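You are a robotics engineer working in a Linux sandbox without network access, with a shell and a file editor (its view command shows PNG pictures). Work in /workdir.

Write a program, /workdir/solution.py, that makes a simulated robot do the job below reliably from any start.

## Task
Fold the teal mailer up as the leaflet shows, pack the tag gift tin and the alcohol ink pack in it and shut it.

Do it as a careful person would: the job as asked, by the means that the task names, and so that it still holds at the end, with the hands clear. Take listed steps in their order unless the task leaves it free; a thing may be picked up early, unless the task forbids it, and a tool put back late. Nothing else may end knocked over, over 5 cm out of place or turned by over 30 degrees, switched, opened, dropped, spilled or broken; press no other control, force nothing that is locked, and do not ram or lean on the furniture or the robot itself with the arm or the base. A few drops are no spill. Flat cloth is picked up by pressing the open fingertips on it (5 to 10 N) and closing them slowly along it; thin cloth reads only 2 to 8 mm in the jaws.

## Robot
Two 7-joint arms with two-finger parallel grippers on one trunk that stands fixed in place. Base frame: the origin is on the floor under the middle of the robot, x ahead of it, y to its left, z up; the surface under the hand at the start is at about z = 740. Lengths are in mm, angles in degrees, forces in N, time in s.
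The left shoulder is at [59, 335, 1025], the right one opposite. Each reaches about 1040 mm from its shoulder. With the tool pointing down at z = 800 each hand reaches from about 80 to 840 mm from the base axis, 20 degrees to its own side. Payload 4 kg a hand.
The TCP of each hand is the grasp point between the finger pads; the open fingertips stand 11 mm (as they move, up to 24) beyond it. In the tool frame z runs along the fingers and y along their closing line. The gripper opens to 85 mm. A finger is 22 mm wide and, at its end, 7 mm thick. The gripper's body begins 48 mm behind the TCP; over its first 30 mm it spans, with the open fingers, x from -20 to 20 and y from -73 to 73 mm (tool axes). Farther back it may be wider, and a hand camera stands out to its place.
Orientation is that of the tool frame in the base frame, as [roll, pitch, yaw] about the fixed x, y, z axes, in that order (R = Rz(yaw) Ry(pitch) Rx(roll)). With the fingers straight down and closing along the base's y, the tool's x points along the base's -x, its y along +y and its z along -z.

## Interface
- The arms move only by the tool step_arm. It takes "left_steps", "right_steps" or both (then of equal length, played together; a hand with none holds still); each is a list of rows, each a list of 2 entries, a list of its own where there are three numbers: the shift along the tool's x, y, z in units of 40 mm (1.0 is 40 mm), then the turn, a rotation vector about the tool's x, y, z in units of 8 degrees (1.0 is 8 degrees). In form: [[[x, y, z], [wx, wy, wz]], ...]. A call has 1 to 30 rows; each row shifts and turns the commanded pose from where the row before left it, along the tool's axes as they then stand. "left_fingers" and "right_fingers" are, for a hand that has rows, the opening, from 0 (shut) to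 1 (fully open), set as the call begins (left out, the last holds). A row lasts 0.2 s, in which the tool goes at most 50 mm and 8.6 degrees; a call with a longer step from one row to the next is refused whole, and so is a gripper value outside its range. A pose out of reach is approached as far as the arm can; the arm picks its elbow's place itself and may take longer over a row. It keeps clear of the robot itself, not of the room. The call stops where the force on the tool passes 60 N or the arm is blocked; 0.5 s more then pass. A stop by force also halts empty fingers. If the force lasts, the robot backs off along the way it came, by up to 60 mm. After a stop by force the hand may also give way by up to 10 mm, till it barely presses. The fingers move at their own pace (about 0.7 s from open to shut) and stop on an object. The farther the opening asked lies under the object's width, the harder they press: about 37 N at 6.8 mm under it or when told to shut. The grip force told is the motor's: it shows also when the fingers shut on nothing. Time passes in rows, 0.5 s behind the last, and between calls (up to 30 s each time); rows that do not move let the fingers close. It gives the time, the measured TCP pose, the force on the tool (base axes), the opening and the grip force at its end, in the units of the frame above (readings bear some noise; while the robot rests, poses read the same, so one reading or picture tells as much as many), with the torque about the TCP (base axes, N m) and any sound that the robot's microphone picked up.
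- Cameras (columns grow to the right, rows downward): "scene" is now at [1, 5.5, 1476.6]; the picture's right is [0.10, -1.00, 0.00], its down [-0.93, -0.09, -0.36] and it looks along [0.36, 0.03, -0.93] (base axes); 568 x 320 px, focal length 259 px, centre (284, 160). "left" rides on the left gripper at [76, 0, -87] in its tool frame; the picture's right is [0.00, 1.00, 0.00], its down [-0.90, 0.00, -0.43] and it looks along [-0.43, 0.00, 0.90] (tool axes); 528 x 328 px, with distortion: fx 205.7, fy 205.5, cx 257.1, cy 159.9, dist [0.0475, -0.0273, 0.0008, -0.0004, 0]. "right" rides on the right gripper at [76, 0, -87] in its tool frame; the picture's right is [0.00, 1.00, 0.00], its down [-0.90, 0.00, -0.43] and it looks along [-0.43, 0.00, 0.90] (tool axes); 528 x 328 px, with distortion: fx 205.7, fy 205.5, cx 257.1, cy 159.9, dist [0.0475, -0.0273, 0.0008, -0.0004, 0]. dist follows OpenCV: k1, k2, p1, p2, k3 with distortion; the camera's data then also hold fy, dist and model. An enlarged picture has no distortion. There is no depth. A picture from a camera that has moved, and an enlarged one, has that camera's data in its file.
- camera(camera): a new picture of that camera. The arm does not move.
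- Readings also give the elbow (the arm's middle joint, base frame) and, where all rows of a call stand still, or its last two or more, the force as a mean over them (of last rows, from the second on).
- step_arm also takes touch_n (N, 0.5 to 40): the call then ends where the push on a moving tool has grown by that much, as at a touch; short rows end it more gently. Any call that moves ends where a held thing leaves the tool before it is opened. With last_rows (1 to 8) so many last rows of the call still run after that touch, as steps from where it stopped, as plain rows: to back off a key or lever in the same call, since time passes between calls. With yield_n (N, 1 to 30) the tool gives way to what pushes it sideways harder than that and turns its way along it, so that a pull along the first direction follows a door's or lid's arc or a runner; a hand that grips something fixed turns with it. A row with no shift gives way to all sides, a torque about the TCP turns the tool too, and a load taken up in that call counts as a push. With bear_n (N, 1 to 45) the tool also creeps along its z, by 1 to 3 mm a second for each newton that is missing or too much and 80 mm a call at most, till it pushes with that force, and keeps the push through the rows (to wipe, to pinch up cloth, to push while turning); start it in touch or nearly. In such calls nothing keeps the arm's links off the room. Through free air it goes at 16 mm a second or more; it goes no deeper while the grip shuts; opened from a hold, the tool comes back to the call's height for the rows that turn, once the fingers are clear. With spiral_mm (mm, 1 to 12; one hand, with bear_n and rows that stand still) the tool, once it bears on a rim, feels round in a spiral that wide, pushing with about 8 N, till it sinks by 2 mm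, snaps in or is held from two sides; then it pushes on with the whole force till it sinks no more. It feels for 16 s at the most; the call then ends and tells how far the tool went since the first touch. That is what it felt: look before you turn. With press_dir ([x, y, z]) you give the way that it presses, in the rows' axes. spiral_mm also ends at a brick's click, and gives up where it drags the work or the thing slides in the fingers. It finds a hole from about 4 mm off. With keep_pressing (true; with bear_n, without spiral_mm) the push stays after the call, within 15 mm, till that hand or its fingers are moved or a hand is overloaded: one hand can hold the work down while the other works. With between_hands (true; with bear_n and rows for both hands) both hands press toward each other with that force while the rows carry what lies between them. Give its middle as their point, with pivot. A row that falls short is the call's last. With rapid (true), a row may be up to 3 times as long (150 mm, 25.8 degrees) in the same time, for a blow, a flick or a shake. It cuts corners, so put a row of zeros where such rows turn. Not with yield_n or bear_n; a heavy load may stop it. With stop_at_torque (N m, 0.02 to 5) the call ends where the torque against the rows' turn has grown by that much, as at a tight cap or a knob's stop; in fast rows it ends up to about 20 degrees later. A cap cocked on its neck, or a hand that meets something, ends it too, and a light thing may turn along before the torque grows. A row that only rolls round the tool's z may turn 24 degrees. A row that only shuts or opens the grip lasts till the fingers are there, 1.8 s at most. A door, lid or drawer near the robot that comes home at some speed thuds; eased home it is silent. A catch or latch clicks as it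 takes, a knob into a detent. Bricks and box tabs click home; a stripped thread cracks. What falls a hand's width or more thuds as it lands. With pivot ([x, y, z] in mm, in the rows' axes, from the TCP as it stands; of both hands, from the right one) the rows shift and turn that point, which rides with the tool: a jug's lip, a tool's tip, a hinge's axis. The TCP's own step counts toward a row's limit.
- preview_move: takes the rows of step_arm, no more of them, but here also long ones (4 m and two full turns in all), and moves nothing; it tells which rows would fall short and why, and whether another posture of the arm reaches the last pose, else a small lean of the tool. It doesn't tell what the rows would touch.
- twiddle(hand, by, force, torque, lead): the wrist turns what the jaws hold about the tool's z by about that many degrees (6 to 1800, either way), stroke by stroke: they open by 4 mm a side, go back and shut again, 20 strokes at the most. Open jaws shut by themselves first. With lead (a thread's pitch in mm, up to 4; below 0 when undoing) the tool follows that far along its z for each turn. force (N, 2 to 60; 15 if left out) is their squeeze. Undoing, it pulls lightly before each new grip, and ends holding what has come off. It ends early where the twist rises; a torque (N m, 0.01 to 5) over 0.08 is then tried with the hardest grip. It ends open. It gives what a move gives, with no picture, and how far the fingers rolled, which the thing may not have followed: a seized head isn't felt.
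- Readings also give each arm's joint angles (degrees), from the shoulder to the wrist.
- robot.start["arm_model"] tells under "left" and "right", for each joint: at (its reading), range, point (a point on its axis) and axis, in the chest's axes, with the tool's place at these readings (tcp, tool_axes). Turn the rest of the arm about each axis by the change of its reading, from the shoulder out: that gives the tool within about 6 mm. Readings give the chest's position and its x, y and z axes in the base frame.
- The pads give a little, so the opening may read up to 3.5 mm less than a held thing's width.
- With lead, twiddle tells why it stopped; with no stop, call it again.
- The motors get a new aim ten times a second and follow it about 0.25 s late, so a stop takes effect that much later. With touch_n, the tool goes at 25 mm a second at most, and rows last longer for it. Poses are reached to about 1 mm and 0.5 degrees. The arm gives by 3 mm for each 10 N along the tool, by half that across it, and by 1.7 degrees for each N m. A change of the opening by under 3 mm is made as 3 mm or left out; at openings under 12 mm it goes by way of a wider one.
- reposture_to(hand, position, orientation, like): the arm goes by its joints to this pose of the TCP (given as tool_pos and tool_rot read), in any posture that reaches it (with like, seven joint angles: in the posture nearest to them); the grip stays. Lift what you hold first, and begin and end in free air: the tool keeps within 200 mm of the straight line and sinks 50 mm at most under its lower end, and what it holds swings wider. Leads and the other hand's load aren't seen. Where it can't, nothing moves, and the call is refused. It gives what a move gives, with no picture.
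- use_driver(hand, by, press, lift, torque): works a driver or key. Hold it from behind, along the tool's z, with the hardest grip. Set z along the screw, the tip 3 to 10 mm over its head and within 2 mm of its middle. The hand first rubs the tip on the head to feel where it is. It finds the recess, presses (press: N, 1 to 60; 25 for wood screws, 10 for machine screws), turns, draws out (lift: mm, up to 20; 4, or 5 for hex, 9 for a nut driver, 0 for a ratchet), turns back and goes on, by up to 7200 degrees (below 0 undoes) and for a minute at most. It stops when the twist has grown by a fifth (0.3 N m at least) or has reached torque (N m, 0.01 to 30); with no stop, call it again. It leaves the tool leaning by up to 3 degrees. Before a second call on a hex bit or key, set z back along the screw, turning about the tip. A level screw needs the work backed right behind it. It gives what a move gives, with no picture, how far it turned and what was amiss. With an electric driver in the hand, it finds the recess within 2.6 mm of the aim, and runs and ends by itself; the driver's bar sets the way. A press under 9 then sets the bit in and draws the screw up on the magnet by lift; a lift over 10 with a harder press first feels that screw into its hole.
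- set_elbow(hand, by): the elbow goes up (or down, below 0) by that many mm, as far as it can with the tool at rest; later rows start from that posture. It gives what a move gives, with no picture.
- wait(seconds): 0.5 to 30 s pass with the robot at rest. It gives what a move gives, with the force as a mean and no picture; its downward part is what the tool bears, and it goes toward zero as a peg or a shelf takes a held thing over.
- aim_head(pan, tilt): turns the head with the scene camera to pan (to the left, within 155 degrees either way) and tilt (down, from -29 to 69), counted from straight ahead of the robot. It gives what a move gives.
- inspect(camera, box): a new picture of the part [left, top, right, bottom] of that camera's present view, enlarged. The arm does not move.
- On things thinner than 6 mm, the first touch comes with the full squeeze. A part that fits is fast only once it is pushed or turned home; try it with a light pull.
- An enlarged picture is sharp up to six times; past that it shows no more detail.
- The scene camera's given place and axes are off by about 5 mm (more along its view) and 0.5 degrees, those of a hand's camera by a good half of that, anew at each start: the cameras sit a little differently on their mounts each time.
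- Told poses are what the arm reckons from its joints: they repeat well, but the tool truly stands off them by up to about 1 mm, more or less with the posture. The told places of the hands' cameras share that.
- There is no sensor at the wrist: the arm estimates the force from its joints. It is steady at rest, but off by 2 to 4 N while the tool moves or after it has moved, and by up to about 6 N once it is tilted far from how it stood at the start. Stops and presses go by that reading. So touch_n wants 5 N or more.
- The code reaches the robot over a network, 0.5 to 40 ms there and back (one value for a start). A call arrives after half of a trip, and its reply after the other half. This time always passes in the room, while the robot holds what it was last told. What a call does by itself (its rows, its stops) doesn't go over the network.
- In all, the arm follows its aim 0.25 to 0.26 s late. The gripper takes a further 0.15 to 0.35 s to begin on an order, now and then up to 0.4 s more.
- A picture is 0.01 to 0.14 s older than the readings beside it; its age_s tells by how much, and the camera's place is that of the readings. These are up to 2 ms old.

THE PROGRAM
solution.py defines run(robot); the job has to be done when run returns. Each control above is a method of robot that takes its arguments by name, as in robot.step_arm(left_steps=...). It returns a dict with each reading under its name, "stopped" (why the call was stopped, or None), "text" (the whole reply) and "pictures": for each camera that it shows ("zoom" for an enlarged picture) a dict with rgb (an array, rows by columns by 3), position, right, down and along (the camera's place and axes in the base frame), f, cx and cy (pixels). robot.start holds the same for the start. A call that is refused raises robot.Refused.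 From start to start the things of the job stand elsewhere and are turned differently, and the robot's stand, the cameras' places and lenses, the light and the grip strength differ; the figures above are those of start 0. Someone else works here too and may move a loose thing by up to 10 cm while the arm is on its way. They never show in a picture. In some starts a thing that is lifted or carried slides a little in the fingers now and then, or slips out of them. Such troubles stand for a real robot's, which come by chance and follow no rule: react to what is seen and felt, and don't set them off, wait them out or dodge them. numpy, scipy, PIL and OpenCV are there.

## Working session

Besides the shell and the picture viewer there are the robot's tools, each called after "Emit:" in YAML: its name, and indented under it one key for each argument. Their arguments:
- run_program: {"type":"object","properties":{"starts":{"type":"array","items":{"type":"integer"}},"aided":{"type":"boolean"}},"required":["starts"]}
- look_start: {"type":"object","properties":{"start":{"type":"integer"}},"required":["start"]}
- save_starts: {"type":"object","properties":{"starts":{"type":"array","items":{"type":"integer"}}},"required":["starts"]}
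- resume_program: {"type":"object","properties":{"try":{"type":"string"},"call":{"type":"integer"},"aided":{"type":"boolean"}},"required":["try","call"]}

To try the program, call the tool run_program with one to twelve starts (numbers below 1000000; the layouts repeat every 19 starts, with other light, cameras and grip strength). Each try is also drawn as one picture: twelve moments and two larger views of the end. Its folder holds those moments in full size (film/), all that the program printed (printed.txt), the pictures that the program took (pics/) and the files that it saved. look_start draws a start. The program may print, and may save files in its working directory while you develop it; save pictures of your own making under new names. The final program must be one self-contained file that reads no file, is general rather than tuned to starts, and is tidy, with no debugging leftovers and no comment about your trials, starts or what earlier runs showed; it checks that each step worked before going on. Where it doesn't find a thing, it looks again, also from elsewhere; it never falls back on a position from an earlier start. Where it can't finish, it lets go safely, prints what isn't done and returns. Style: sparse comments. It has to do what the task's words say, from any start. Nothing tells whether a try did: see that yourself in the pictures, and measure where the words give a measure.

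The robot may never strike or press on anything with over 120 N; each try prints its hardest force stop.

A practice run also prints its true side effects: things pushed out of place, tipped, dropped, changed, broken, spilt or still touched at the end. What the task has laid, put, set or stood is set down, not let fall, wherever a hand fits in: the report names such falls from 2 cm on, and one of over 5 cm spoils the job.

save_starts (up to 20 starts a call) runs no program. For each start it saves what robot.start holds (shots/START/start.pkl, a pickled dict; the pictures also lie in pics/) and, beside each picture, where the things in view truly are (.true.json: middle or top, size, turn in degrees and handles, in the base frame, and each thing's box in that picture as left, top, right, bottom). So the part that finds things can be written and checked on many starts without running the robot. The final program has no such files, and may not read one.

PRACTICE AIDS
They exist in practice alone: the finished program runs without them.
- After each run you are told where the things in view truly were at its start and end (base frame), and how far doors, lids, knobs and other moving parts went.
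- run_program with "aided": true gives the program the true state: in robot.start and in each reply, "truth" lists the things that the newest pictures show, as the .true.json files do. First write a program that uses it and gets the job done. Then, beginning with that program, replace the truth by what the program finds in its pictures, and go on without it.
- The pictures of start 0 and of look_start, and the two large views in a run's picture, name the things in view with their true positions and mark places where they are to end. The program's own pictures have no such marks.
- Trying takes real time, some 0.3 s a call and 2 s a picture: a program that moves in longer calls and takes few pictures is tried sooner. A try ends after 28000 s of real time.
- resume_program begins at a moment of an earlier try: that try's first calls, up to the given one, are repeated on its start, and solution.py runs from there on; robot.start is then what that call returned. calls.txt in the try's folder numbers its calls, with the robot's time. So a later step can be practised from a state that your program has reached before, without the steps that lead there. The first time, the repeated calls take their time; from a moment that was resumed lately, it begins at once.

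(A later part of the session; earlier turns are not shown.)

```bash
cd /workdir; dev/mk final; wc -l solution.py; sed -n 1,420p solution.py
```

```text
1226 solution.py
"""Folds the teal mailer, packs the alcohol ink pack and the tag gift tin in it and shuts it."""
from contextlib import suppress
from functools import partial

import cv2
import numpy as np
from scipy.spatial.transform import Rotation

TABLE = 740.0
TIP = 24.2
ELBOW_ROOM = 460
HANDS = ("left", "right")
SIDE = {"left": -1, "right": 1}
OTHER = {"left": "right", "right": "left"}
X, Y, Z = np.eye(3)


class Stuck(Exception):
    """A step did not go as it should."""


def vec(*a):
    return np.array(a, float)


def sin(a):
    return np.sin(np.radians(a))


def cos(a):
    return np.cos(np.radians(a))


def spin(axis, a):
    return Rotation.from_rotvec(np.asarray(axis, float) * np.radians(a)).as_matrix()


def wrap(a, period=360):
    return (a + period / 2) % period - period / 2


def tool_axes(cam, lx, ly):
    """Fingers down, hand camera toward the azimuth cam, the hand's top leaning by (lx, ly) degrees."""
    return spin((-ly, lx, 0), 1) @ spin(Z, cam) @ np.diag([1.0, -1.0, -1.0])


def tool_angles(R, near):
    up = -R[:, 2]
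    lean = up[:2] / max(np.hypot(*up[:2]), 1e-9) * np.degrees(np.arccos(min(up[2], 1)))
    x = tool_axes(0, *lean).T @ R[:, 0]
    return np.r_[near + wrap(-np.degrees(np.arctan2(x[1], x[0])) - near), lean]


def tip_length(opening):
    return TIP - 13.2 * (opening / 85) ** 2.5


class Frame:
    """A place on the table. A hand's pose is [x, y, z, cam, lx, ly] in the base frame."""

    def __init__(self, x, y, yaw):
        self.yaw, self.o, self.R = yaw, vec(x, y, TABLE), spin(Z, yaw)

    def world(self, p):
        return np.asarray(p, float) @ self.R.T + self.o

    def local(self, p):
        return (np.asarray(p, float) - self.o) @ self.R

    def pose(self, p, cam, lean=(0, 0), point=(0, 0, TIP)):
        tcp = np.asarray(p, float) - tool_axes(cam, *lean) @ point
        return np.r_[self.world(tcp), cam + self.yaw, self.R[:2, :2] @ lean]


class Chain:
    """An arm's joints. The robot follows rows with the least joint motion, which can swing an elbow far out."""

    def __init__(self, start, hand):
        model = start["arm_model"][hand]
        self.at, self.axes = np.array(model["at"]), np.array(model["axis"])
        self.points = np.array([*model["point"], model["tcp"]]) + start["chest position"]

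    def links(self, angles):
        axes, points = self.axes.copy(), self.points.copy()
        turns = Rotation.from_rotvec(self.axes * np.radians(angles - self.at)[:, None]).as_matrix()
        for k in range(6, -1, -1):
            axes[k:] = axes[k:] @ turns[k].T
            points[k:] = (points[k:] - points[k]) @ turns[k].T + points[k]
        return axes, points

    def elbows(self, angles, path):
        """How far to the side the elbow stands after each step of the path."""
        axes, points = self.links(angles)
        for a, b in zip(path, path[1:]):
            step = np.r_[b[:3] - a[:3], Rotation.from_matrix(tool_axes(*b[3:]) @ tool_axes(*a[3:]).T).as_rotvec()]
            for _ in range(2):
                J = np.vstack([np.cross(axes, points[7] - points[:7]).T, axes.T])
                angles = angles + np.degrees(np.linalg.pinv(J) @ step / 2)
                axes, points = self.links(angles)
            yield abs(points[3, 1])


class Arms:
    def __init__(self, robot):
        self.robot, self.last = robot, robot.start
        self.chains = {hand: Chain(robot.start, hand) for hand in HANDS}
        self.aim, self.holding, self.clicks = {}, None, 0
        for hand in HANDS:
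            self.aim[hand] = vec(0, 0, 0, -180 + SIDE[hand] * (self.last[hand + "_joint angles"][6] - 160), 0, 0)
            self.aim[hand] = self.measured(hand)

    def measured(self, hand):
        R = Rotation.from_euler("xyz", self.last[hand + "_tool_rot"], degrees=True).as_matrix()
        return np.r_[self.last[hand + "_tool_pos"], tool_angles(R, self.aim[hand][3])]

    def force(self, hand):
        return np.array(self.last[hand + "_ft_force"])

    def opening(self, hand):
        return self.last[hand + "_gripper_width"]

    def rows(self, hand, path):
        rows = []
        for a, b in zip([self.aim[hand], *path], path):
            Ra, Rb = tool_axes(*a[3:]), tool_axes(*b[3:])
            turn = np.degrees(Rotation.from_matrix(Ra.T @ Rb).as_rotvec())
            rows.append([(Ra.T @ (b[:3] - a[:3]) / 40).tolist(), (turn / 8).tolist()])
        return rows

    def roomy_rows(self, hand, path):
        """How many rows may be played before the elbow stands out too far. Draws the elbow in where that helps."""
        for raised in (False, True):
            now = abs(self.last[hand + "_elbow"][1])
            sides = np.array([*self.chains[hand].elbows(self.last[hand + "_joint angles"], [self.aim[hand], *path[:30]])])
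            count = np.argmax(np.r_[sides, np.inf] > max(ELBOW_ROOM, now + 3))
            if count == len(sides):
                return 30
            if raised or count > 3 or now < ELBOW_ROOM - 50:
                return max(count, 3)
            self.last = self.robot.set_elbow(hand=hand, by=200)

    def tangled(self, hand):
        elbow = self.last[hand + "_elbow"]
        return self.last[hand + "_joint angles"][5] < 12 or not 250 < abs(elbow[1]) < 480 or elbow[2] < 1330

    def reposture(self, hand, pose):
        """Goes to the pose with the elbow up. False if the robot finds no way."""
        roll = float(np.clip(160 + (pose[3] + 180) * SIDE[hand], -170, 170))
        turn = Rotation.from_matrix(tool_axes(*pose[3:])).as_euler("xyz", degrees=True)
        try:
            self.last = self.robot.reposture_to(hand=hand, position=pose[:3].tolist(), orientation=turn.tolist(),
                                                like=[0, 15, -15, 105, 5, 66, roll])
        except self.robot.Refused:
            return False
        self.aim[hand] = pose
        if self.last["stopped"]:
            self.aim[hand] = self.measured(hand)
            raise Stuck(f"the {hand} arm was stopped")
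        return True

    def go(self, ways, grip=None, speed=35, rest=0, **options):
        """Moves the hands through their poses together, at speed mm a row. False if a touch ended the move."""
        grip = grip or {}
        ways = {h: np.vstack([self.aim[h], np.reshape(ways.get(h, []), (-1, 6))]) for h in HANDS if h in ways or h in grip}
        n = max(map(len, ways.values()), default=0)
        ways = {h: np.vstack([w, *[w[-1]] * (n - len(w))]) for h, w in ways.items()}
        paths = {h: [] for h in ways}
        for i in range(n - 1):
            steps = [w[i + 1] - w[i] for w in ways.values()]
            k = max(max(np.linalg.norm(d[:3]) / speed, np.linalg.norm(d[3:]) / 7.5) for d in steps)
            for h, w in ways.items():
                paths[h] += list(np.linspace(w[i], w[i + 1], int(np.ceil(max(k, 0.5))) + 1)[1:])
        paths = {h: p + [ways[h][-1]] * rest for h, p in paths.items()}
        while any(paths.values()):
            count = min(self.roomy_rows(h, p) for h, p in paths.items())
            part = {h: p[:count] for h, p in paths.items()}
            call = {h + "_steps": self.rows(h, p) for h, p in part.items()}
            call.update({h + "_fingers": float(np.clip(w / 85, 0, 1)) for h, w in grip.items()})
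            self.last = self.robot.step_arm(**call, **options)
            self.clicks += self.last["text"].count("click")
            stop, short = self.last["stopped"] or "", "out of reach" in self.last["text"]
            if not stop and not short:
                self.aim.update({h: p[-1] for h, p in part.items()})
                paths = {h: p[count:] for h, p in paths.items()}
                continue
            self.aim.update({h: self.measured(h) for h in part})
            if "touch_n" in options and not short and "limit" not in stop and "held thing" not in stop:
                return False
            if "held thing" not in stop or self.holding:
                raise Stuck(stop or "a hand could not reach its place")
            done = np.argmin(sum(np.linalg.norm(np.array(p) - self.aim[h], axis=1) for h, p in part.items()))
            paths = {h: p[done:] for h, p in paths.items()}
        return True


CARD = 2.7
HALF = CARD / 2
CELL = 4
GRID = np.mgrid[100:1000:CELL, -720:721:CELL, TABLE:TABLE + 1][..., 0].transpose(1, 2, 0)


def rectangle(u0, u1, v0, v1):
    return [(u0, v0), (u1, v0), (u1, v1), (u0, v1)]


def paint(size, polygons):
    mask = np.zeros(size, "u1")
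    for polygon in polygons:
        cv2.fillPoly(mask, [np.round(polygon * 8).astype("i4")], 1, shift=3)
    return mask


def cells(points):
    """Columns and rows of places in the table's grid."""
    return (points - GRID[0, 0])[..., 1::-1] / CELL


def mailer_panels():
    """name: (parent, a point of the crease, the direction away from it, outline), all on the flat blank."""
    corner = [(57 + 20 * cos(a), 277 + 20 * sin(a)) for a in (0, 30, 60, 90)]
    notch = [(10 * cos(a), -125 + 10 * sin(a)) for a in (180, 135, 90, 45, 0)]
    panels = {
        "base": (None, (0, 0), Y, rectangle(-93.3, 93.3, -56.5, 56.5)),
        "front": ("base", (0, -56.5), -Y, [(89.8, -125), (89.8, -56.5), (-89.8, -56.5), (-89.8, -125), *notch]),
        "back": ("base", (0, 56.5), Y, rectangle(-89.8, 89.8, 56.5, 125.4)),
        "lid": ("back", (0, 125.4), Y, rectangle(-82, 82, 125.4, 235.2)),
        "tuck": ("lid", (0, 235.2), Y, [(-77, 235.2), (77, 235.2), *corner, *[(-u, v) for u, v in corner[::-1]]]),
    }
    ear = np.array([(89.8, 59), (141, 59), (141, 108), (117, 121), (89.8, 122.5)])
    for hand, s in SIDE.items():
        for name, parent, u, outline in (
                ("front ear", "front", 89.8, ear * (1, -1)),
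                ("back ear", "back", 89.8, ear),
                ("wing", "lid", 82, [(82, 127), (100, 131), (120, 146), (141, 172), (141, 206.5), (82, 228)]),
                ("wall", "base", 93.3, rectangle(93.3, 162.4, -57.5, 57.5)),
                ("top", hand + " wall", 162.4, rectangle(162.4, 169.1, -55, 55)),
                ("inner", hand + " top", 169.1, [(169.1, -53.5), (234.5, -51), (234.5, 51), (169.1, 53.5)])):
            panels[f"{hand} {name}"] = (parent, (s * u, 0), s * X, np.multiply(outline, (s, 1)))
    return panels


class View:
    """A picture with its camera. The mount's error (mm, degrees, in camera axes) is shared by that camera's views."""

    def __init__(self, picture, mount):
        self.picture, self.mount = picture, mount
        self.size = picture["rgb"].shape[:2]
        r, g, b = np.moveaxis(picture["rgb"].astype("f4") + 4, -1, 0)
        yellow, red = np.log((r + g) / (2 * b)), np.log(r / g)
        warm = (yellow > 0.35) & (red > 0) & (r > 50)
        wood_yellow, wood_red = (np.median(c[warm]) if warm.any() else 0.5 for c in (yellow, red))
        yellow = cv2.GaussianBlur(yellow / wood_yellow - 1, (0, 0), 0.6)
        red = cv2.GaussianBlur(red - wood_red, (0, 0), 0.6)
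        self.wood = (yellow > -0.35) & (abs(red) < 0.17) & (r > 35)
        self.teal = (red < -0.42) & (g > 18)
        self.pink = (red > 0.2) & (r > 50)
        self.pale = ~self.teal & (r > 30)
        self.strange = np.minimum(np.hypot(yellow, 2 * red), 0.8)
        self.green, self.brightness = g - r, np.log(r)

    def camera(self):
        axes = np.array([self.picture[k] for k in ("right", "down", "along")])
        return self.picture["position"] + self.mount[:3] @ axes, spin(self.mount[3:], 1) @ axes

    def project(self, points):
        position, axes = self.camera()
        p = (points - position) @ axes.T
        x, y = np.moveaxis(np.clip(p[..., :2] / np.maximum(p[..., 2:], 1), -9, 9), -1, 0)
        k1, k2, p1, p2, k3 = self.picture.get("dist", np.zeros(5))
        r = np.minimum(x * x + y * y, 2.6)
        g = 1 + r * (k1 + r * (k2 + r * k3))
        x, y = x * g + 2 * p1 * x * y + p2 * (r + 2 * x * x), y * g + p1 * (r + 2 * y * y) + 2 * p2 * x * y
        f, fy = self.picture["f"], self.picture.get("fy", self.picture["f"])
        return np.stack([self.picture["cx"] + f * x, self.picture["cy"] + fy * y], -1) - 0.5

    def plan(self, layer, z=0):
        """The layer as it falls on the table's grid."""
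        return self.sample(layer, self.project(GRID + Z * z))

    @staticmethod
    def sample(layer, pixels):
        where = pixels.astype("f4").reshape(len(pixels), -1, 2)
        return cv2.remap(layer.astype("f4"), where, None, cv2.INTER_LINEAR).reshape(pixels.shape[:-1])


class Shape:
    """Flat plates whose outline is fitted to pictures. Its values are x, y, yaw and any angles."""

    def __init__(self, outlines, half, values):
        self.values, self.half = values, half
        self.rims = []
        for outline in outlines:
            corners = np.array(outline, float)
            corners = corners[::1 if cv2.contourArea(corners.astype("f4"), True) > 0 else -1]
            sides = zip(corners, np.roll(corners, -1, 0))
            rim = np.vstack([np.linspace(a, b, int(np.hypot(*(b - a)) / 5) + 1, endpoint=False) for a, b in sides])
            self.rims.append(np.c_[rim, np.zeros(len(rim))])

    @property
    def frame(self):
        return Frame(*(self.values[k] for k in ("x", "y", "yaw")))

    def outlines(self, view):
        """The rims of the faces that the camera looks at, in the base frame."""
        eye = view.camera()[0]
        return [rim @ R.T + t + R[:, 2] * self.half * np.sign((eye - t) @ R[:, 2]) for rim, (R, t) in zip(self.rims, self.plates())]

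    def silhouette(self, view):
        return paint(view.size, [view.project(o) for o in self.outlines(view)])

    def marks(self, view):
        """The middles of all the rims' pieces, in pixels."""
        return view.project(np.vstack([(o + np.roll(o, -1, 0)) / 2 for o in self.outlines(view)]))

    def edges(self, view, reach):
        """Which marks found the thing's edge within reach pixels, their outward normals, the edge's place, and how many were in sight."""
        rims = [view.project(o) for o in self.outlines(view)]
        steps = np.vstack([(np.roll(p, -1, 0) - p) * np.sign(cv2.contourArea(p.astype("f4"), True)) for p in rims])
        normals = steps[:, ::-1] * (1, -1) / (np.hypot(*steps.T)[:, None] + 1e-6)
        marks, mask = self.marks(view), paint(view.size, rims)
        rim = (view.sample(1 - mask, marks + 2.5 * normals) > 0.99) & (view.sample(mask, marks - 2.5 * normals) > 0.99)
        offsets = np.arange(-reach - 3, reach + 4)
        probes = marks[:, None] + offsets[:, None] * normals[:, None]
        inside, contrast = (view.sample(layer, probes) for layer in self.layers(view))
        inside, wood = inside > 0.5, view.sample(view.wood, probes) > 0.5
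        drop = inside[:, 1:-5] & inside[:, 3:-3] & ~inside[:, 4:-2] & wood[:, 6:]
        at = np.argmin(np.where(drop, abs(offsets[3:-3] + 0.5), 99), 1)
        window = at[:, None] + np.arange(1, 6)
        fall = np.maximum(np.take_along_axis(-np.diff(contrast), window, 1), 1e-6) ** 2
        place = (fall * (offsets[window] + 0.5)).sum(1) / fall.sum(1)
        found = rim & drop.any(1)
        in_sight = rim & (inside | wood)[:, [reach, reach + 6]].all(1)
        return found, normals[found], (marks + place[:, None] * normals)[found], in_sight.sum()

    def fit(self, views, doubt, mounts=(), reaches=(12, 8, 5, 3, 3)):
        """Adjusts the values named in doubt (their spreads) and the given mounts. Returns the share of the outline that fits."""
        slots = [(self.values, k, self.values[k], s) for k, s in doubt.items()]
        slots += [(m, i, 0, 4 if i < 3 else 0.4) for m in mounts for i in range(6)]
        prior, spread = np.array([s[2:] for s in slots], float).T
        for reach in reaches:
            edges = [self.edges(v, reach) for v in views]

            def misfit():
                return np.concatenate([((self.marks(v)[e[0]] - e[2]) * e[1]).sum(1) for v, e in zip(views, edges)])

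            miss, columns = misfit(), []
            for holder, key, *_ in slots:
                holder[key] += 0.01
                columns.append((misfit() - miss) / 0.01)
                holder[key] -= 0.01
            J, step = np.array(columns).T, np.zeros(len(slots))
            strayed = np.array([holder[key] for holder, key, *_ in slots]) - prior
            for scale in (reach, reach / 2, reach / 4, reach / 5):
                w = 0.5 / (1 + ((miss + J @ step) / scale) ** 2) ** 2
                step = -np.linalg.solve(J.T @ (J * w[:, None]) + np.diag(spread ** -2), J.T @ (w * miss) + strayed / spread ** 2)
            for (holder, key, *_), change in zip(slots, step):
                holder[key] += change
        return (abs(miss + J @ step) < 1.5).sum() / (sum(e[3] for e in edges) + 10)

    def evidence(self, view):
        return self.layers(view)[0].astype("f4") - view.wood

    def scan(self, views, name, trials):
        """Sets one value to the trial at which the silhouette covers the thing best, in doubt to the nearest."""
        evidence, scores, expected = [self.evidence(v) for v in views], [], self.values[name]
        for self.values[name] in trials:
            scores.append(sum((e * self.silhouette(v)).sum() for v, e in zip(views, evidence)))
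        self.values[name] = float(trials[np.argmax(scores - abs(trials - expected) * np.ptp(scores) / 600)])

    def search(self, view, yaws, reach):
        """Finds the thing within reach of where it was, by its silhouette cast on the table. Returns the match."""
        m = int(self.radius / CELL)
        n = m + int(reach / CELL)
        centre, eye, best = self.frame.o, view.camera()[0], (-np.inf,)
        evidence = view.sample(self.evidence(view), view.project(np.mgrid[-n:n + 1, -n:n + 1, :1][..., 0].T * CELL + centre))
        for self.values["yaw"] in yaws:
            casts = [eye + (o - eye) * (eye[2] - TABLE) / (eye[2] - o[:, 2:]) for o in self.outlines(view)]
            template = paint((2 * m + 1, 2 * m + 1), [(c - centre)[:, :2] / CELL + m for c in casts])
            _, score, _, place = cv2.minMaxLoc(cv2.matchTemplate(evidence, template.astype("f4"), cv2.TM_CCORR))
            best = max(best, (score, self.values["yaw"], *(centre[:2] + (np.array(place) + m - n) * CELL)))
        self.values.update(zip(("yaw", "x", "y"), map(float, best[1:])))
        return best[0]


class Mailer(Shape):
    radius = 330

    def __init__(self):
        self.panels = mailer_panels()
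        super().__init__([p[3] for p in self.panels.values()], HALF, dict.fromkeys(self.panels, 0.0) | dict(x=450.0, y=0.0, yaw=-90.0))

    def plates(self):
        frame = self.frame
        plates = {None: (frame.R, frame.world(HALF * Z))}
        for name, (parent, point, out, _) in self.panels.items():
            (R, t), turn, p = plates[parent], spin((out[1], -out[0], 0), self.values[name]), vec(*point, 0)
            plates[name] = R @ turn, t + R @ (p - turn @ p)
        return list(plates.values())[1:]

    def layers(self, view):
        return view.teal, view.green


class Item(Shape):
    radius = 130

    def __init__(self, name, size, pink):
        self.name, self.size, self.pink = name, size, pink
        self.grip_height = 0.36 * size[2]
        sizes = [np.roll(size, -k) / 2 for k in range(3) for _ in range(2)]
        super().__init__([rectangle(-a, a, -b, b) for a, b, _ in sizes], 0, dict(x=450.0, y=0.0, yaw=0.0))

    def plates(self):
        frame = self.frame
        axes = [np.roll(frame.R, -k, 1) for k in range(3)]
        middle = frame.world(Z * self.size[2] / 2)
        return [(R, middle + s * R[:, 2] * self.size[k - 1] / 2) for k, R in enumerate(axes) for s in (1, -1)]

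    def layers(self, view):
        return ~view.wood, view.strange
```

```bash
cd /workdir; sed -n 420,830p solution.py
```

```text
        return ~view.wood, view.strange

    def stays(self, view):
        """Whether the thing still fills its place in the picture."""
        before = self.frame.o
        self.fit([view], dict(x=10, y=10, yaw=8))
        return view.wood[self.silhouette(view) > 0].mean() < 0.2 and np.linalg.norm(self.frame.o - before) < 7

    def spot(self, view, table, mailer):
        """Looks for a patch on the table that has this thing's shape. Colour counts for less, as glare bleaches it."""
        height = self.size[2] / 2
        hidden = cv2.dilate(mailer.silhouette(view), np.ones((5, 5))) > 0
        patches = cv2.morphologyEx((view.plan(view.wood | hidden, height) < 0.5).astype("u1"), cv2.MORPH_OPEN, np.ones((3, 3)))
        count, labels, stats, _ = cv2.connectedComponentsWithStats(patches)
        pink, best, chosen = view.plan(view.pink, height), 0, dict(self.values)
        for k in range(1, count):
            share, patch = stats[k, cv2.CC_STAT_AREA] * CELL ** 2 / (self.size[0] * self.size[1]), labels == k
            if 0.6 < share < 2.4 and table[patch].mean() > 0.7:
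                self.values.update(zip("xy", GRID[patch].mean(0)))
                self.search(view, np.arange(0, 180, 6), 20)
                self.fit([view], dict(x=10, y=10, yaw=8), reaches=(5, 3, 3))
                cover = view.plan(self.silhouette(view) & ~hidden, height) > 0.5
                match = (cover & patch).sum() / (cover | patch).sum() - 0.3 * abs(pink[patch].mean() - self.pink)
                if match > max(best, 0.6):
                    best, chosen = match, dict(self.values)
        self.values.update(chosen)
        return best > 0


HUB = vec(0, 67, 0)
LID_CREASE = vec(0, 57.3, 70.25)


def azimuth(hand, cam):
    """cam is given for the right hand; the left hand gets its mirror image."""
    return cam if hand == "right" else -180 - cam


def lowest(cam, lean):
    R = tool_axes(cam, *lean)
    return vec(-11 * np.clip(30 * R[2, 0], -1, 1), -7 * np.clip(30 * R[2, 1], -1, 1), TIP)


def leading(cam, way):
    """The edge of the shut fingertips that leads when the hand moves the given way."""
    x, y, _ = np.round(way @ tool_axes(cam, 0, 0))
    return vec(11 * x, 7 * y, TIP)


def about_hub(place, yaw):
    return Frame(*(place - (spin(Z, yaw) @ HUB)[:2]), yaw)


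def between(frames):
    """Small steps through the frames, turning about the blank's middle."""
    steps = []
    for a, b in zip(frames, frames[1:]):
        ends, turn = np.array([a.world(HUB)[:2], b.world(HUB)[:2]]), b.yaw - a.yaw
        n = 1 + int(max(abs(turn) / 5, np.linalg.norm(ends[1] - ends[0]) / 14))
        steps += [about_hub(vec(1 - s, s) @ ends, a.yaw + s * turn) for s in np.linspace(0, 1, n + 1)[1:]]
    return steps


class Job:
    def __init__(self, robot):
        self.robot, self.arms = robot, Arms(robot)
        self.mounts = {camera: np.zeros(6) for camera in ("scene", *HANDS)}
        self.mailer = Mailer()
        self.ink = Item("alcohol ink pack", (74, 55, 28), pink=0.1)
        self.tin = Item("tag gift tin", (117, 57, 17), pink=0.75)
        self.box = self.overview = self.table = self.first_place = self.work_place = self.turning_place = None

    # Looking

    def view(self, camera):
        if camera != "zoom":
            reply = self.robot.camera(camera=camera)
            return View(reply["pictures"][camera], self.mounts[camera])
        marks, (rows, columns) = self.mailer.marks(self.overview), self.overview.size
        box = np.clip([*marks.min(0) - 14, *marks.max(0) + 14], 0, [columns, rows] * 2)
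        reply = self.robot.inspect(camera="scene", box=[int(k) for k in box])
        return View(reply["pictures"]["zoom"], self.mounts["scene"])

    def locate(self, cameras=("zoom", *HANDS), scans=None):
        """Updates the mailer's place and creases. scans gives the range of creases that may have moved far."""
        mailer, known, scans = self.mailer, dict(self.mailer.values), scans or {}
        loose = [name for name in mailer.panels if name in scans or not name.endswith(("base", "wall", "top", "inner"))]
        place = dict(x=6, y=6, yaw=3)
        for attempt in range(2):
            views = [self.view(camera) for camera in cameras]
            mailer.fit(views, place, reaches=(12, 8, 5))
            for name, (low, high) in scans.items():
                mailer.scan(views, name, np.arange(low, high + 1, 3))
            share = mailer.fit(views, dict.fromkeys(loose, 3) | place)
            if share > 0.52:
                mailer.values["yaw"] = wrap(mailer.values["yaw"] + 90) - 90
                self.box = mailer.frame
                return
            mailer.values.update(known)
            if not attempt:
                mailer.search(self.view("scene"), known["yaw"] + np.arange(-48, 49, 4), 160)
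        raise Stuck("the mailer is not seen where and how it should be")

    def angle(self, hand, name, low, high):
        """Measures a crease while the other hand holds the mailer."""
        before = self.box
        self.locate(("zoom", hand), {name: (low, high)})
        if np.linalg.norm(self.box.o - before.o) > 20:
            raise Stuck("the mailer has got away")
        return self.mailer.values[name]

    def expect(self, name, low, high):
        if not low < self.mailer.values[name] < high:
            raise Stuck(f"the {name} panel stands at {self.mailer.values[name]:.0f} degrees")

    def check(self, goals):
        if goals:
            self.locate(scans=dict.fromkeys(goals, (-21, 120)))
        for name, bounds in goals.items():
            self.expect(name, *bounds)

    def place_inside(self, item):
        """How far from the box's middle its pale contents lie. None if they are too little to include the item."""
        view, mouth = self.view("zoom"), np.mgrid[-80:80:2, -50:50:2, 68:69][..., 0].T
        areas = 4 * view.sample(view.pale, view.project(self.box.world(mouth)))
        if areas.sum() > (1000 if item is self.ink else 4400):
            return 1.04 * np.average(mouth[..., 0], weights=areas)

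    def survey(self):
        """Finds the blank, calibrates the cameras on it and chooses where to work."""
        self.robot.aim_head(pan=0, tilt=60)
        views = []
        for cams in ((-90, -90), (0, -180)):
            self.stand_by(*cams)
            views += [self.view(hand) for hand in HANDS]
        self.overview = scene = self.view("scene")
        self.mailer.values.update(x=450.0, y=0.0)
        self.mailer.search(scene, np.arange(-270, 90, 5), 300)
        doubt = dict(x=20, y=20, yaw=8)
        if self.mailer.fit([scene], doubt) < 0.5:
            raise Stuck("the blank is not in sight")
        views.append(self.view("zoom"))
        share = self.mailer.fit(views, doubt, list(self.mounts.values()), (20, 12, 8, 5, 3, 3))
        if share < 0.7:
            raise Stuck("the cameras do not agree on the blank")
        self.box = self.mailer.frame

        x, y = GRID[:, 0, 0], GRID[0, :, 1]
        light = scene.plan(scene.brightness)[:, abs(y) < 400]
        edge = x[1:-1][(np.median(light[2:] - light[:-2], 1) > 0.2) & (x[1:-1] < 500)].max(initial=150)
        bare = scene.plan(scene.wood | (cv2.dilate(self.mailer.silhouette(scene), np.ones((5, 5))) > 0)) > 0.5
        _, labels = cv2.connectedComponents((~bare[:, abs(y) < 300]).astype("u1"))
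        back = x[np.isin(labels, labels[-1][labels[-1] > 0]).any(1)].min(initial=x[-1])
        sides = y[bare[x > edge + 20][0]]
        self.table = (edge < GRID[..., 0]) & (GRID[..., 0] < back) & (max(sides[0], -640) < y) & (y < min(sides[-1], 640))
        self.turning_place = vec(min(back - 280, max(edge + 190, 450)), 0)
        self.first_place = Frame(min(back - 312, max(edge + 105, 420)), 0, -90)
        self.work_place = Frame(max(edge + 155, min(back - 200, 470)), 0, -90)

    def find(self, item):
        for reach in (0, 90, -90):
            if reach:
                self.arms.go({h: self.arms.aim[h] + vec(reach, 0, 0, 0, 0, 0) * (1 if reach > 0 else 2) for h in HANDS})
            if any(item.spot(self.view(camera), self.table, self.mailer) for camera in ("scene", *HANDS)):
                return True
        return False

    # Moving

    def go(self, hand, poses, grip=None, **options):
        return self.arms.go({hand: poses}, None if grip is None else {hand: grip}, **options)

    def both(self, *stages, **options):
        return self.arms.go({hand: [stage[hand] for stage in stages] for hand in HANDS}, **options)

    def shifted(self, hand, by):
        return self.arms.aim[hand] + np.r_[self.box.R @ by, 0, 0, 0]

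    def backed(self, hand, by):
        return self.arms.aim[hand] - np.r_[by * tool_axes(*self.arms.aim[hand][3:])[:, 2], 0, 0, 0]

    def force(self, hand):
        return self.arms.force(hand) @ self.box.R

    def lag(self, hand):
        return (self.arms.measured(hand) - self.arms.aim[hand])[:3] @ self.box.R

    def rise(self, hand, z):
        if self.arms.aim[hand][2] < TABLE + TIP + z:
            self.go(hand, self.shifted(hand, Z * (TABLE + TIP + z - self.arms.aim[hand][2])))

    def park(self, **cams):
        """Takes hands up and out to their own sides and turns them there."""
        ways, goals = {}, {}
        for hand, cam in cams.items():
            now = self.arms.aim[hand]
            goal = goals[hand] = vec(440, -SIDE[hand] * 270, TABLE + 270, cam - 90, 0, 0)
            ways[hand] = [np.r_[now[:2], max(now[2], TABLE + 150), now[3:]], np.r_[goal[:3], now[3:]]]
            if self.arms.last[hand + "_joint angles"][5] > 0:
                ways[hand][1][4:] = 0
        self.arms.go(ways, dict.fromkeys(cams, 0), speed=45)
        for hand in cams:
            if self.arms.tangled(hand):
                self.arms.reposture(hand, goals[hand])
        self.arms.go(goals)

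    def stand_by(self, left=-90, right=-90):
        self.park(left=left, right=right)

    def hold(self, hand, place, cam, lean, force, height=110):
        """Pins the card to the table with the shut fingers."""
        p, point = vec(*place, CARD), lowest(cam, lean)
        up = -tool_axes(0, *lean)[:, 2]
        for _ in range(3):
            before = self.box.world(p)
            self.go(hand, self.box.pose(p + height * up, cam, lean, point), 0)
            self.locate(("zoom", hand))
            if np.linalg.norm(self.box.world(p) - before) < 8:
                break
        self.go(hand, self.box.pose(p + 8 * up, cam, lean, point))
        tare = self.force(hand)
        self.go(hand, self.box.pose(p - 4 * Z, cam, lean, point), speed=5)
        for _ in range(3):
            miss = self.force(hand) - tare - force
            if np.abs(miss).max() > 2.5:
                self.go(hand, self.shifted(hand, np.clip(miss / (2.6, 2.6, 3.5), -4, 4)), speed=4)

    def let_go(self, hand, height=110):
        self.go(hand, [self.backed(hand, 14), self.backed(hand, height)])

    def withdraw(self):
        """Sets down or lets go of what the hands have, and takes them clear."""
        for hand in HANDS:
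            if self.arms.holding == hand and self.arms.last[hand + "_grip_force"] > 8:
                self.go(hand, self.shifted(hand, (TABLE + TIP - self.arms.aim[hand][2]) * Z), speed=10, touch_n=7)
        self.arms.holding = None
        self.arms.go({}, {h: w + 15 for h in HANDS if (w := self.arms.opening(h)) > 0.8}, rest=4)
        low = [hand for hand in HANDS if self.arms.aim[hand][2] < TABLE + 220]
        self.arms.go({h: self.backed(h, 80) for h in low}, speed=12)
        self.stand_by()

    def attempt(self, step, goals):
        """Tries the step till the creases stand within their goals. Returns what went wrong if they never do."""
        for _ in range(6):
            try:
                step()
                return self.check(goals)
            except (Stuck, self.robot.Refused) as error:
                trouble = str(error)
            for _ in range(3):
                with suppress(Stuck, self.robot.Refused):
                    self.withdraw()
                    break
            if goals:
                with suppress(Stuck):
                    return self.check(goals)
        return trouble

    def at_edge(self, crease, out, length, angle, cam, lean=(0, 0), over=0):
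        """The pose that meets a flap's edge at that angle, the fingertips reaching past it by over."""
        along, inner = out * cos(angle) + Z * sin(angle), Z * cos(angle) - out * sin(angle)
        down = tool_axes(cam, *lean)[:, 2]
        p = crease + length * along - HALF * inner + over * (down if down @ inner < 0 else -along)
        return self.box.pose(p, cam, lean, leading(cam, -out))

    def pry(self, hand, name, enough, crease, out, length, cam, push, top, sag=0):
        """Lifts a flap by the friction of the fingertips against its edge, till it stays up by enough degrees.
        push is how far the arm is to give, in mm. Short lifts set a flap up a little, which betters the hold on it."""
        normal = tool_axes(cam, 0, 0)[:, 0]
        normal *= np.sign(normal @ out)

        def at(angle, depth, dz=0):
            shift = self.box.R @ (-depth * spin(np.cross(out, Z), angle) @ normal + dz * Z)
            return self.at_edge(crease, out, length, angle, cam) + np.r_[shift, 0, 0, 0]

        above = at(0, -14, 10 + length * sin(top))
        self.go(hand, above, 0)
        for attempt, reach in enumerate((top, 20, 22, top, top, 24, top, top, top, top)):
            if self.angle(hand, name, 0, max(top, self.mailer.values[name] + 15)) > enough * (1 - attempt / 20):
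                return
            self.go(hand, [at(0, -10, 25), at(0, -7, 5)])
            self.go(hand, at(0, -7, -2), speed=3)
            dz = self.lag(hand)[2] - 2
            self.go(hand, [at(0, -7, dz - 3), at(0, push - 1, dz - 3)], speed=3)
            depth = push - 1 + np.clip(push - self.lag(hand) @ normal, -4, 5)
            arc = [at(a, depth + sag * min(a / 25, 1), dz) for a in range(2, reach + 1, 2)]
            self.go(hand, [at(0, depth, dz - 3), *arc], rest=6 * (reach < top))
            self.go(hand, [at(reach, -14), above], speed=14)
        raise Stuck(f"the {name} panel does not come up")

    # Carrying

    def hand_for(self, item):
        return "left" if item.frame.o[1] > self.box.o[1] else "right"

    def pick(self, hand, item):
        """Grips the item across its width, once a look from close by shows it between the fingers."""
        (width, height), handy = item.size[1:], azimuth(hand, -180) - 90

        def at(z):
            return vec(*item.frame.o[:2], TABLE + z + tip_length(width), cam + wrap(item.values["yaw"] - cam, 180), 0, 0)

        for _ in range(6):
            self.rise(hand, 90)
            place = self.box.local(item.frame.o)
            if self.mailer.values["back"] > 45 and abs(place[0]) < 240:
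                self.rake(hand, place, SIDE[hand] * 290 - place[0])
                self.find(item)
                continue
            cam = handy + wrap(item.values["yaw"] - handy, 180)
            before = at(105)
            self.go(hand, before, 85)
            if not item.spot(self.view(hand), self.table, self.mailer):
                raise Stuck(f"the {item.name} is not where it was")
            if np.linalg.norm(at(105) - before) < 18:
                self.go(hand, [at(90), at(height + 8)])
                if item.stays(self.view(hand)):
                    break
        else:
            raise Stuck(f"the {item.name} does not lie still")
        if not self.go(hand, at(item.grip_height), speed=15, touch_n=12):
            raise Stuck(f"the fingers came down on the {item.name}")
        self.grip(hand, item)

    def grip(self, hand, item):
        self.go(hand, [], item.size[1] - 8, rest=5)
        self.check_grip(hand, item)
        self.arms.holding = hand

    def check_grip(self, hand, item):
        if abs(self.arms.opening(hand) - item.size[1]) > 4.5:
            raise Stuck(f"the {item.name} is not held")

    def set_down(self, hand, item, at, floor, opening):
        """Lowers the item along at(height of its underside) till it rests, and opens the fingers."""
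        self.check_grip(hand, item)
        for z in np.arange(floor + 1, floor - 12, -3):
            self.go(hand, at(z), speed=4, rest=2)
            if self.lag(hand)[2] > 1.7:
                break
        self.arms.holding = None
        self.go(hand, [], opening, rest=3)

    def rake(self, hand, place, by):
        """Presses the fingertips on what lies there and draws it sideways, which also lays down a thing that leans
        or stands on edge. Returns the height at which they end."""
        cam, lean = azimuth(hand, -360), (15 * np.sign(by), 0)

        def at(z):
            return self.box.pose((*place[:2], z), cam, lean, lowest(cam, lean))

        self.park(**{hand: cam})
        self.go(hand, [at(190), at(95)])
        self.go(hand, at(6), speed=5, touch_n=6)
        self.go(hand, self.shifted(hand, by * X), speed=4, rest=3, bear_n=7)
        self.arms.aim[hand] = self.arms.measured(hand)
        height = self.arms.aim[hand][2] - at(0)[2]
        self.rise(hand, 190)
        self.stand_by()
        return height

    def clear_table(self):
        """Sets the items aside where they lie in the way of the blank or the hands."""
        self.stand_by(0, -180)
        self.locate()
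        frames = [self.box, *between([*self.route(self.first_place), self.work_place])]
        rims = [*self.mailer.rims]
        swept = [f.world(rim) for f in frames for rim in rims]
        swept.append(self.work_place.world(np.c_[rectangle(-285, 285, -75, 50), np.zeros(4)]))
        free = cv2.distanceTransform(1 - paint(GRID.shape[:2], map(cells, swept)), cv2.DIST_L2, 5) * CELL
        inland = cv2.distanceTransform(self.table.astype("u1"), cv2.DIST_L2, 5) * CELL
        for item in (self.ink, self.tin):
            if not self.find(item):
                raise Stuck(f"the {item.name} is not in sight")
            corners = np.vstack(item.outlines(self.overview))
            if View.sample(free, cells(corners)).min() > 14:
                continue
            hand, half = self.hand_for(item), item.size[1] / 2
            spots = GRID[(cv2.erode(free, np.ones((item.size[0] // CELL, 1))) > half + 25) & (inland > 65) & (GRID[..., 0] < 600)]
            if not len(spots):
                raise Stuck(f"there is no room for the {item.name}")
            spot = spots[np.argmin(np.linalg.norm(spots - item.frame.o, axis=1))]
            self.pick(hand, item)
            cam = azimuth(hand, -180) - 90
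            cam += wrap(-cam, 180) if self.arms.aim[hand][3] < cam else 180 + wrap(-cam, 180)

            def at(z):
                return vec(*spot[:2], TABLE + z + item.grip_height + tip_length(item.size[1]), cam, 0, 0)

            self.go(hand, [self.shifted(hand, 10 * Z), at(10)], speed=20)
            self.set_down(hand, item, at, 0, 75)
            self.stand_by(0, -180)

    # Sliding the blank

    def route(self, goal):
        """The stops on the blank's way to the goal. Large turns are made where there is room for them."""
        yaw = goal.yaw + wrap(self.box.yaw - goal.yaw)
        stops = [about_hub(self.turning_place, a) for a in (yaw, goal.yaw) if abs(yaw - goal.yaw) > 8]
        return [Frame(*self.box.o[:2], yaw), *stops, goal]

    def drag(self, by):
        """Presses two fingertips on the blank's base and draws it along. They slip by about a quarter."""
        def at(shift, z):
            poses = {}
            for hand, s in SIDE.items():
                pair = Frame(*(self.box.o[:2] + shift), -90)
                lean = (s * 8, -np.clip((pair.o[0] - 600) / 5, 0, 24))
                poses[hand] = pair.pose((s * 92, 0, CARD + z), -90, lean, lowest(-90, lean))
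            return poses
```

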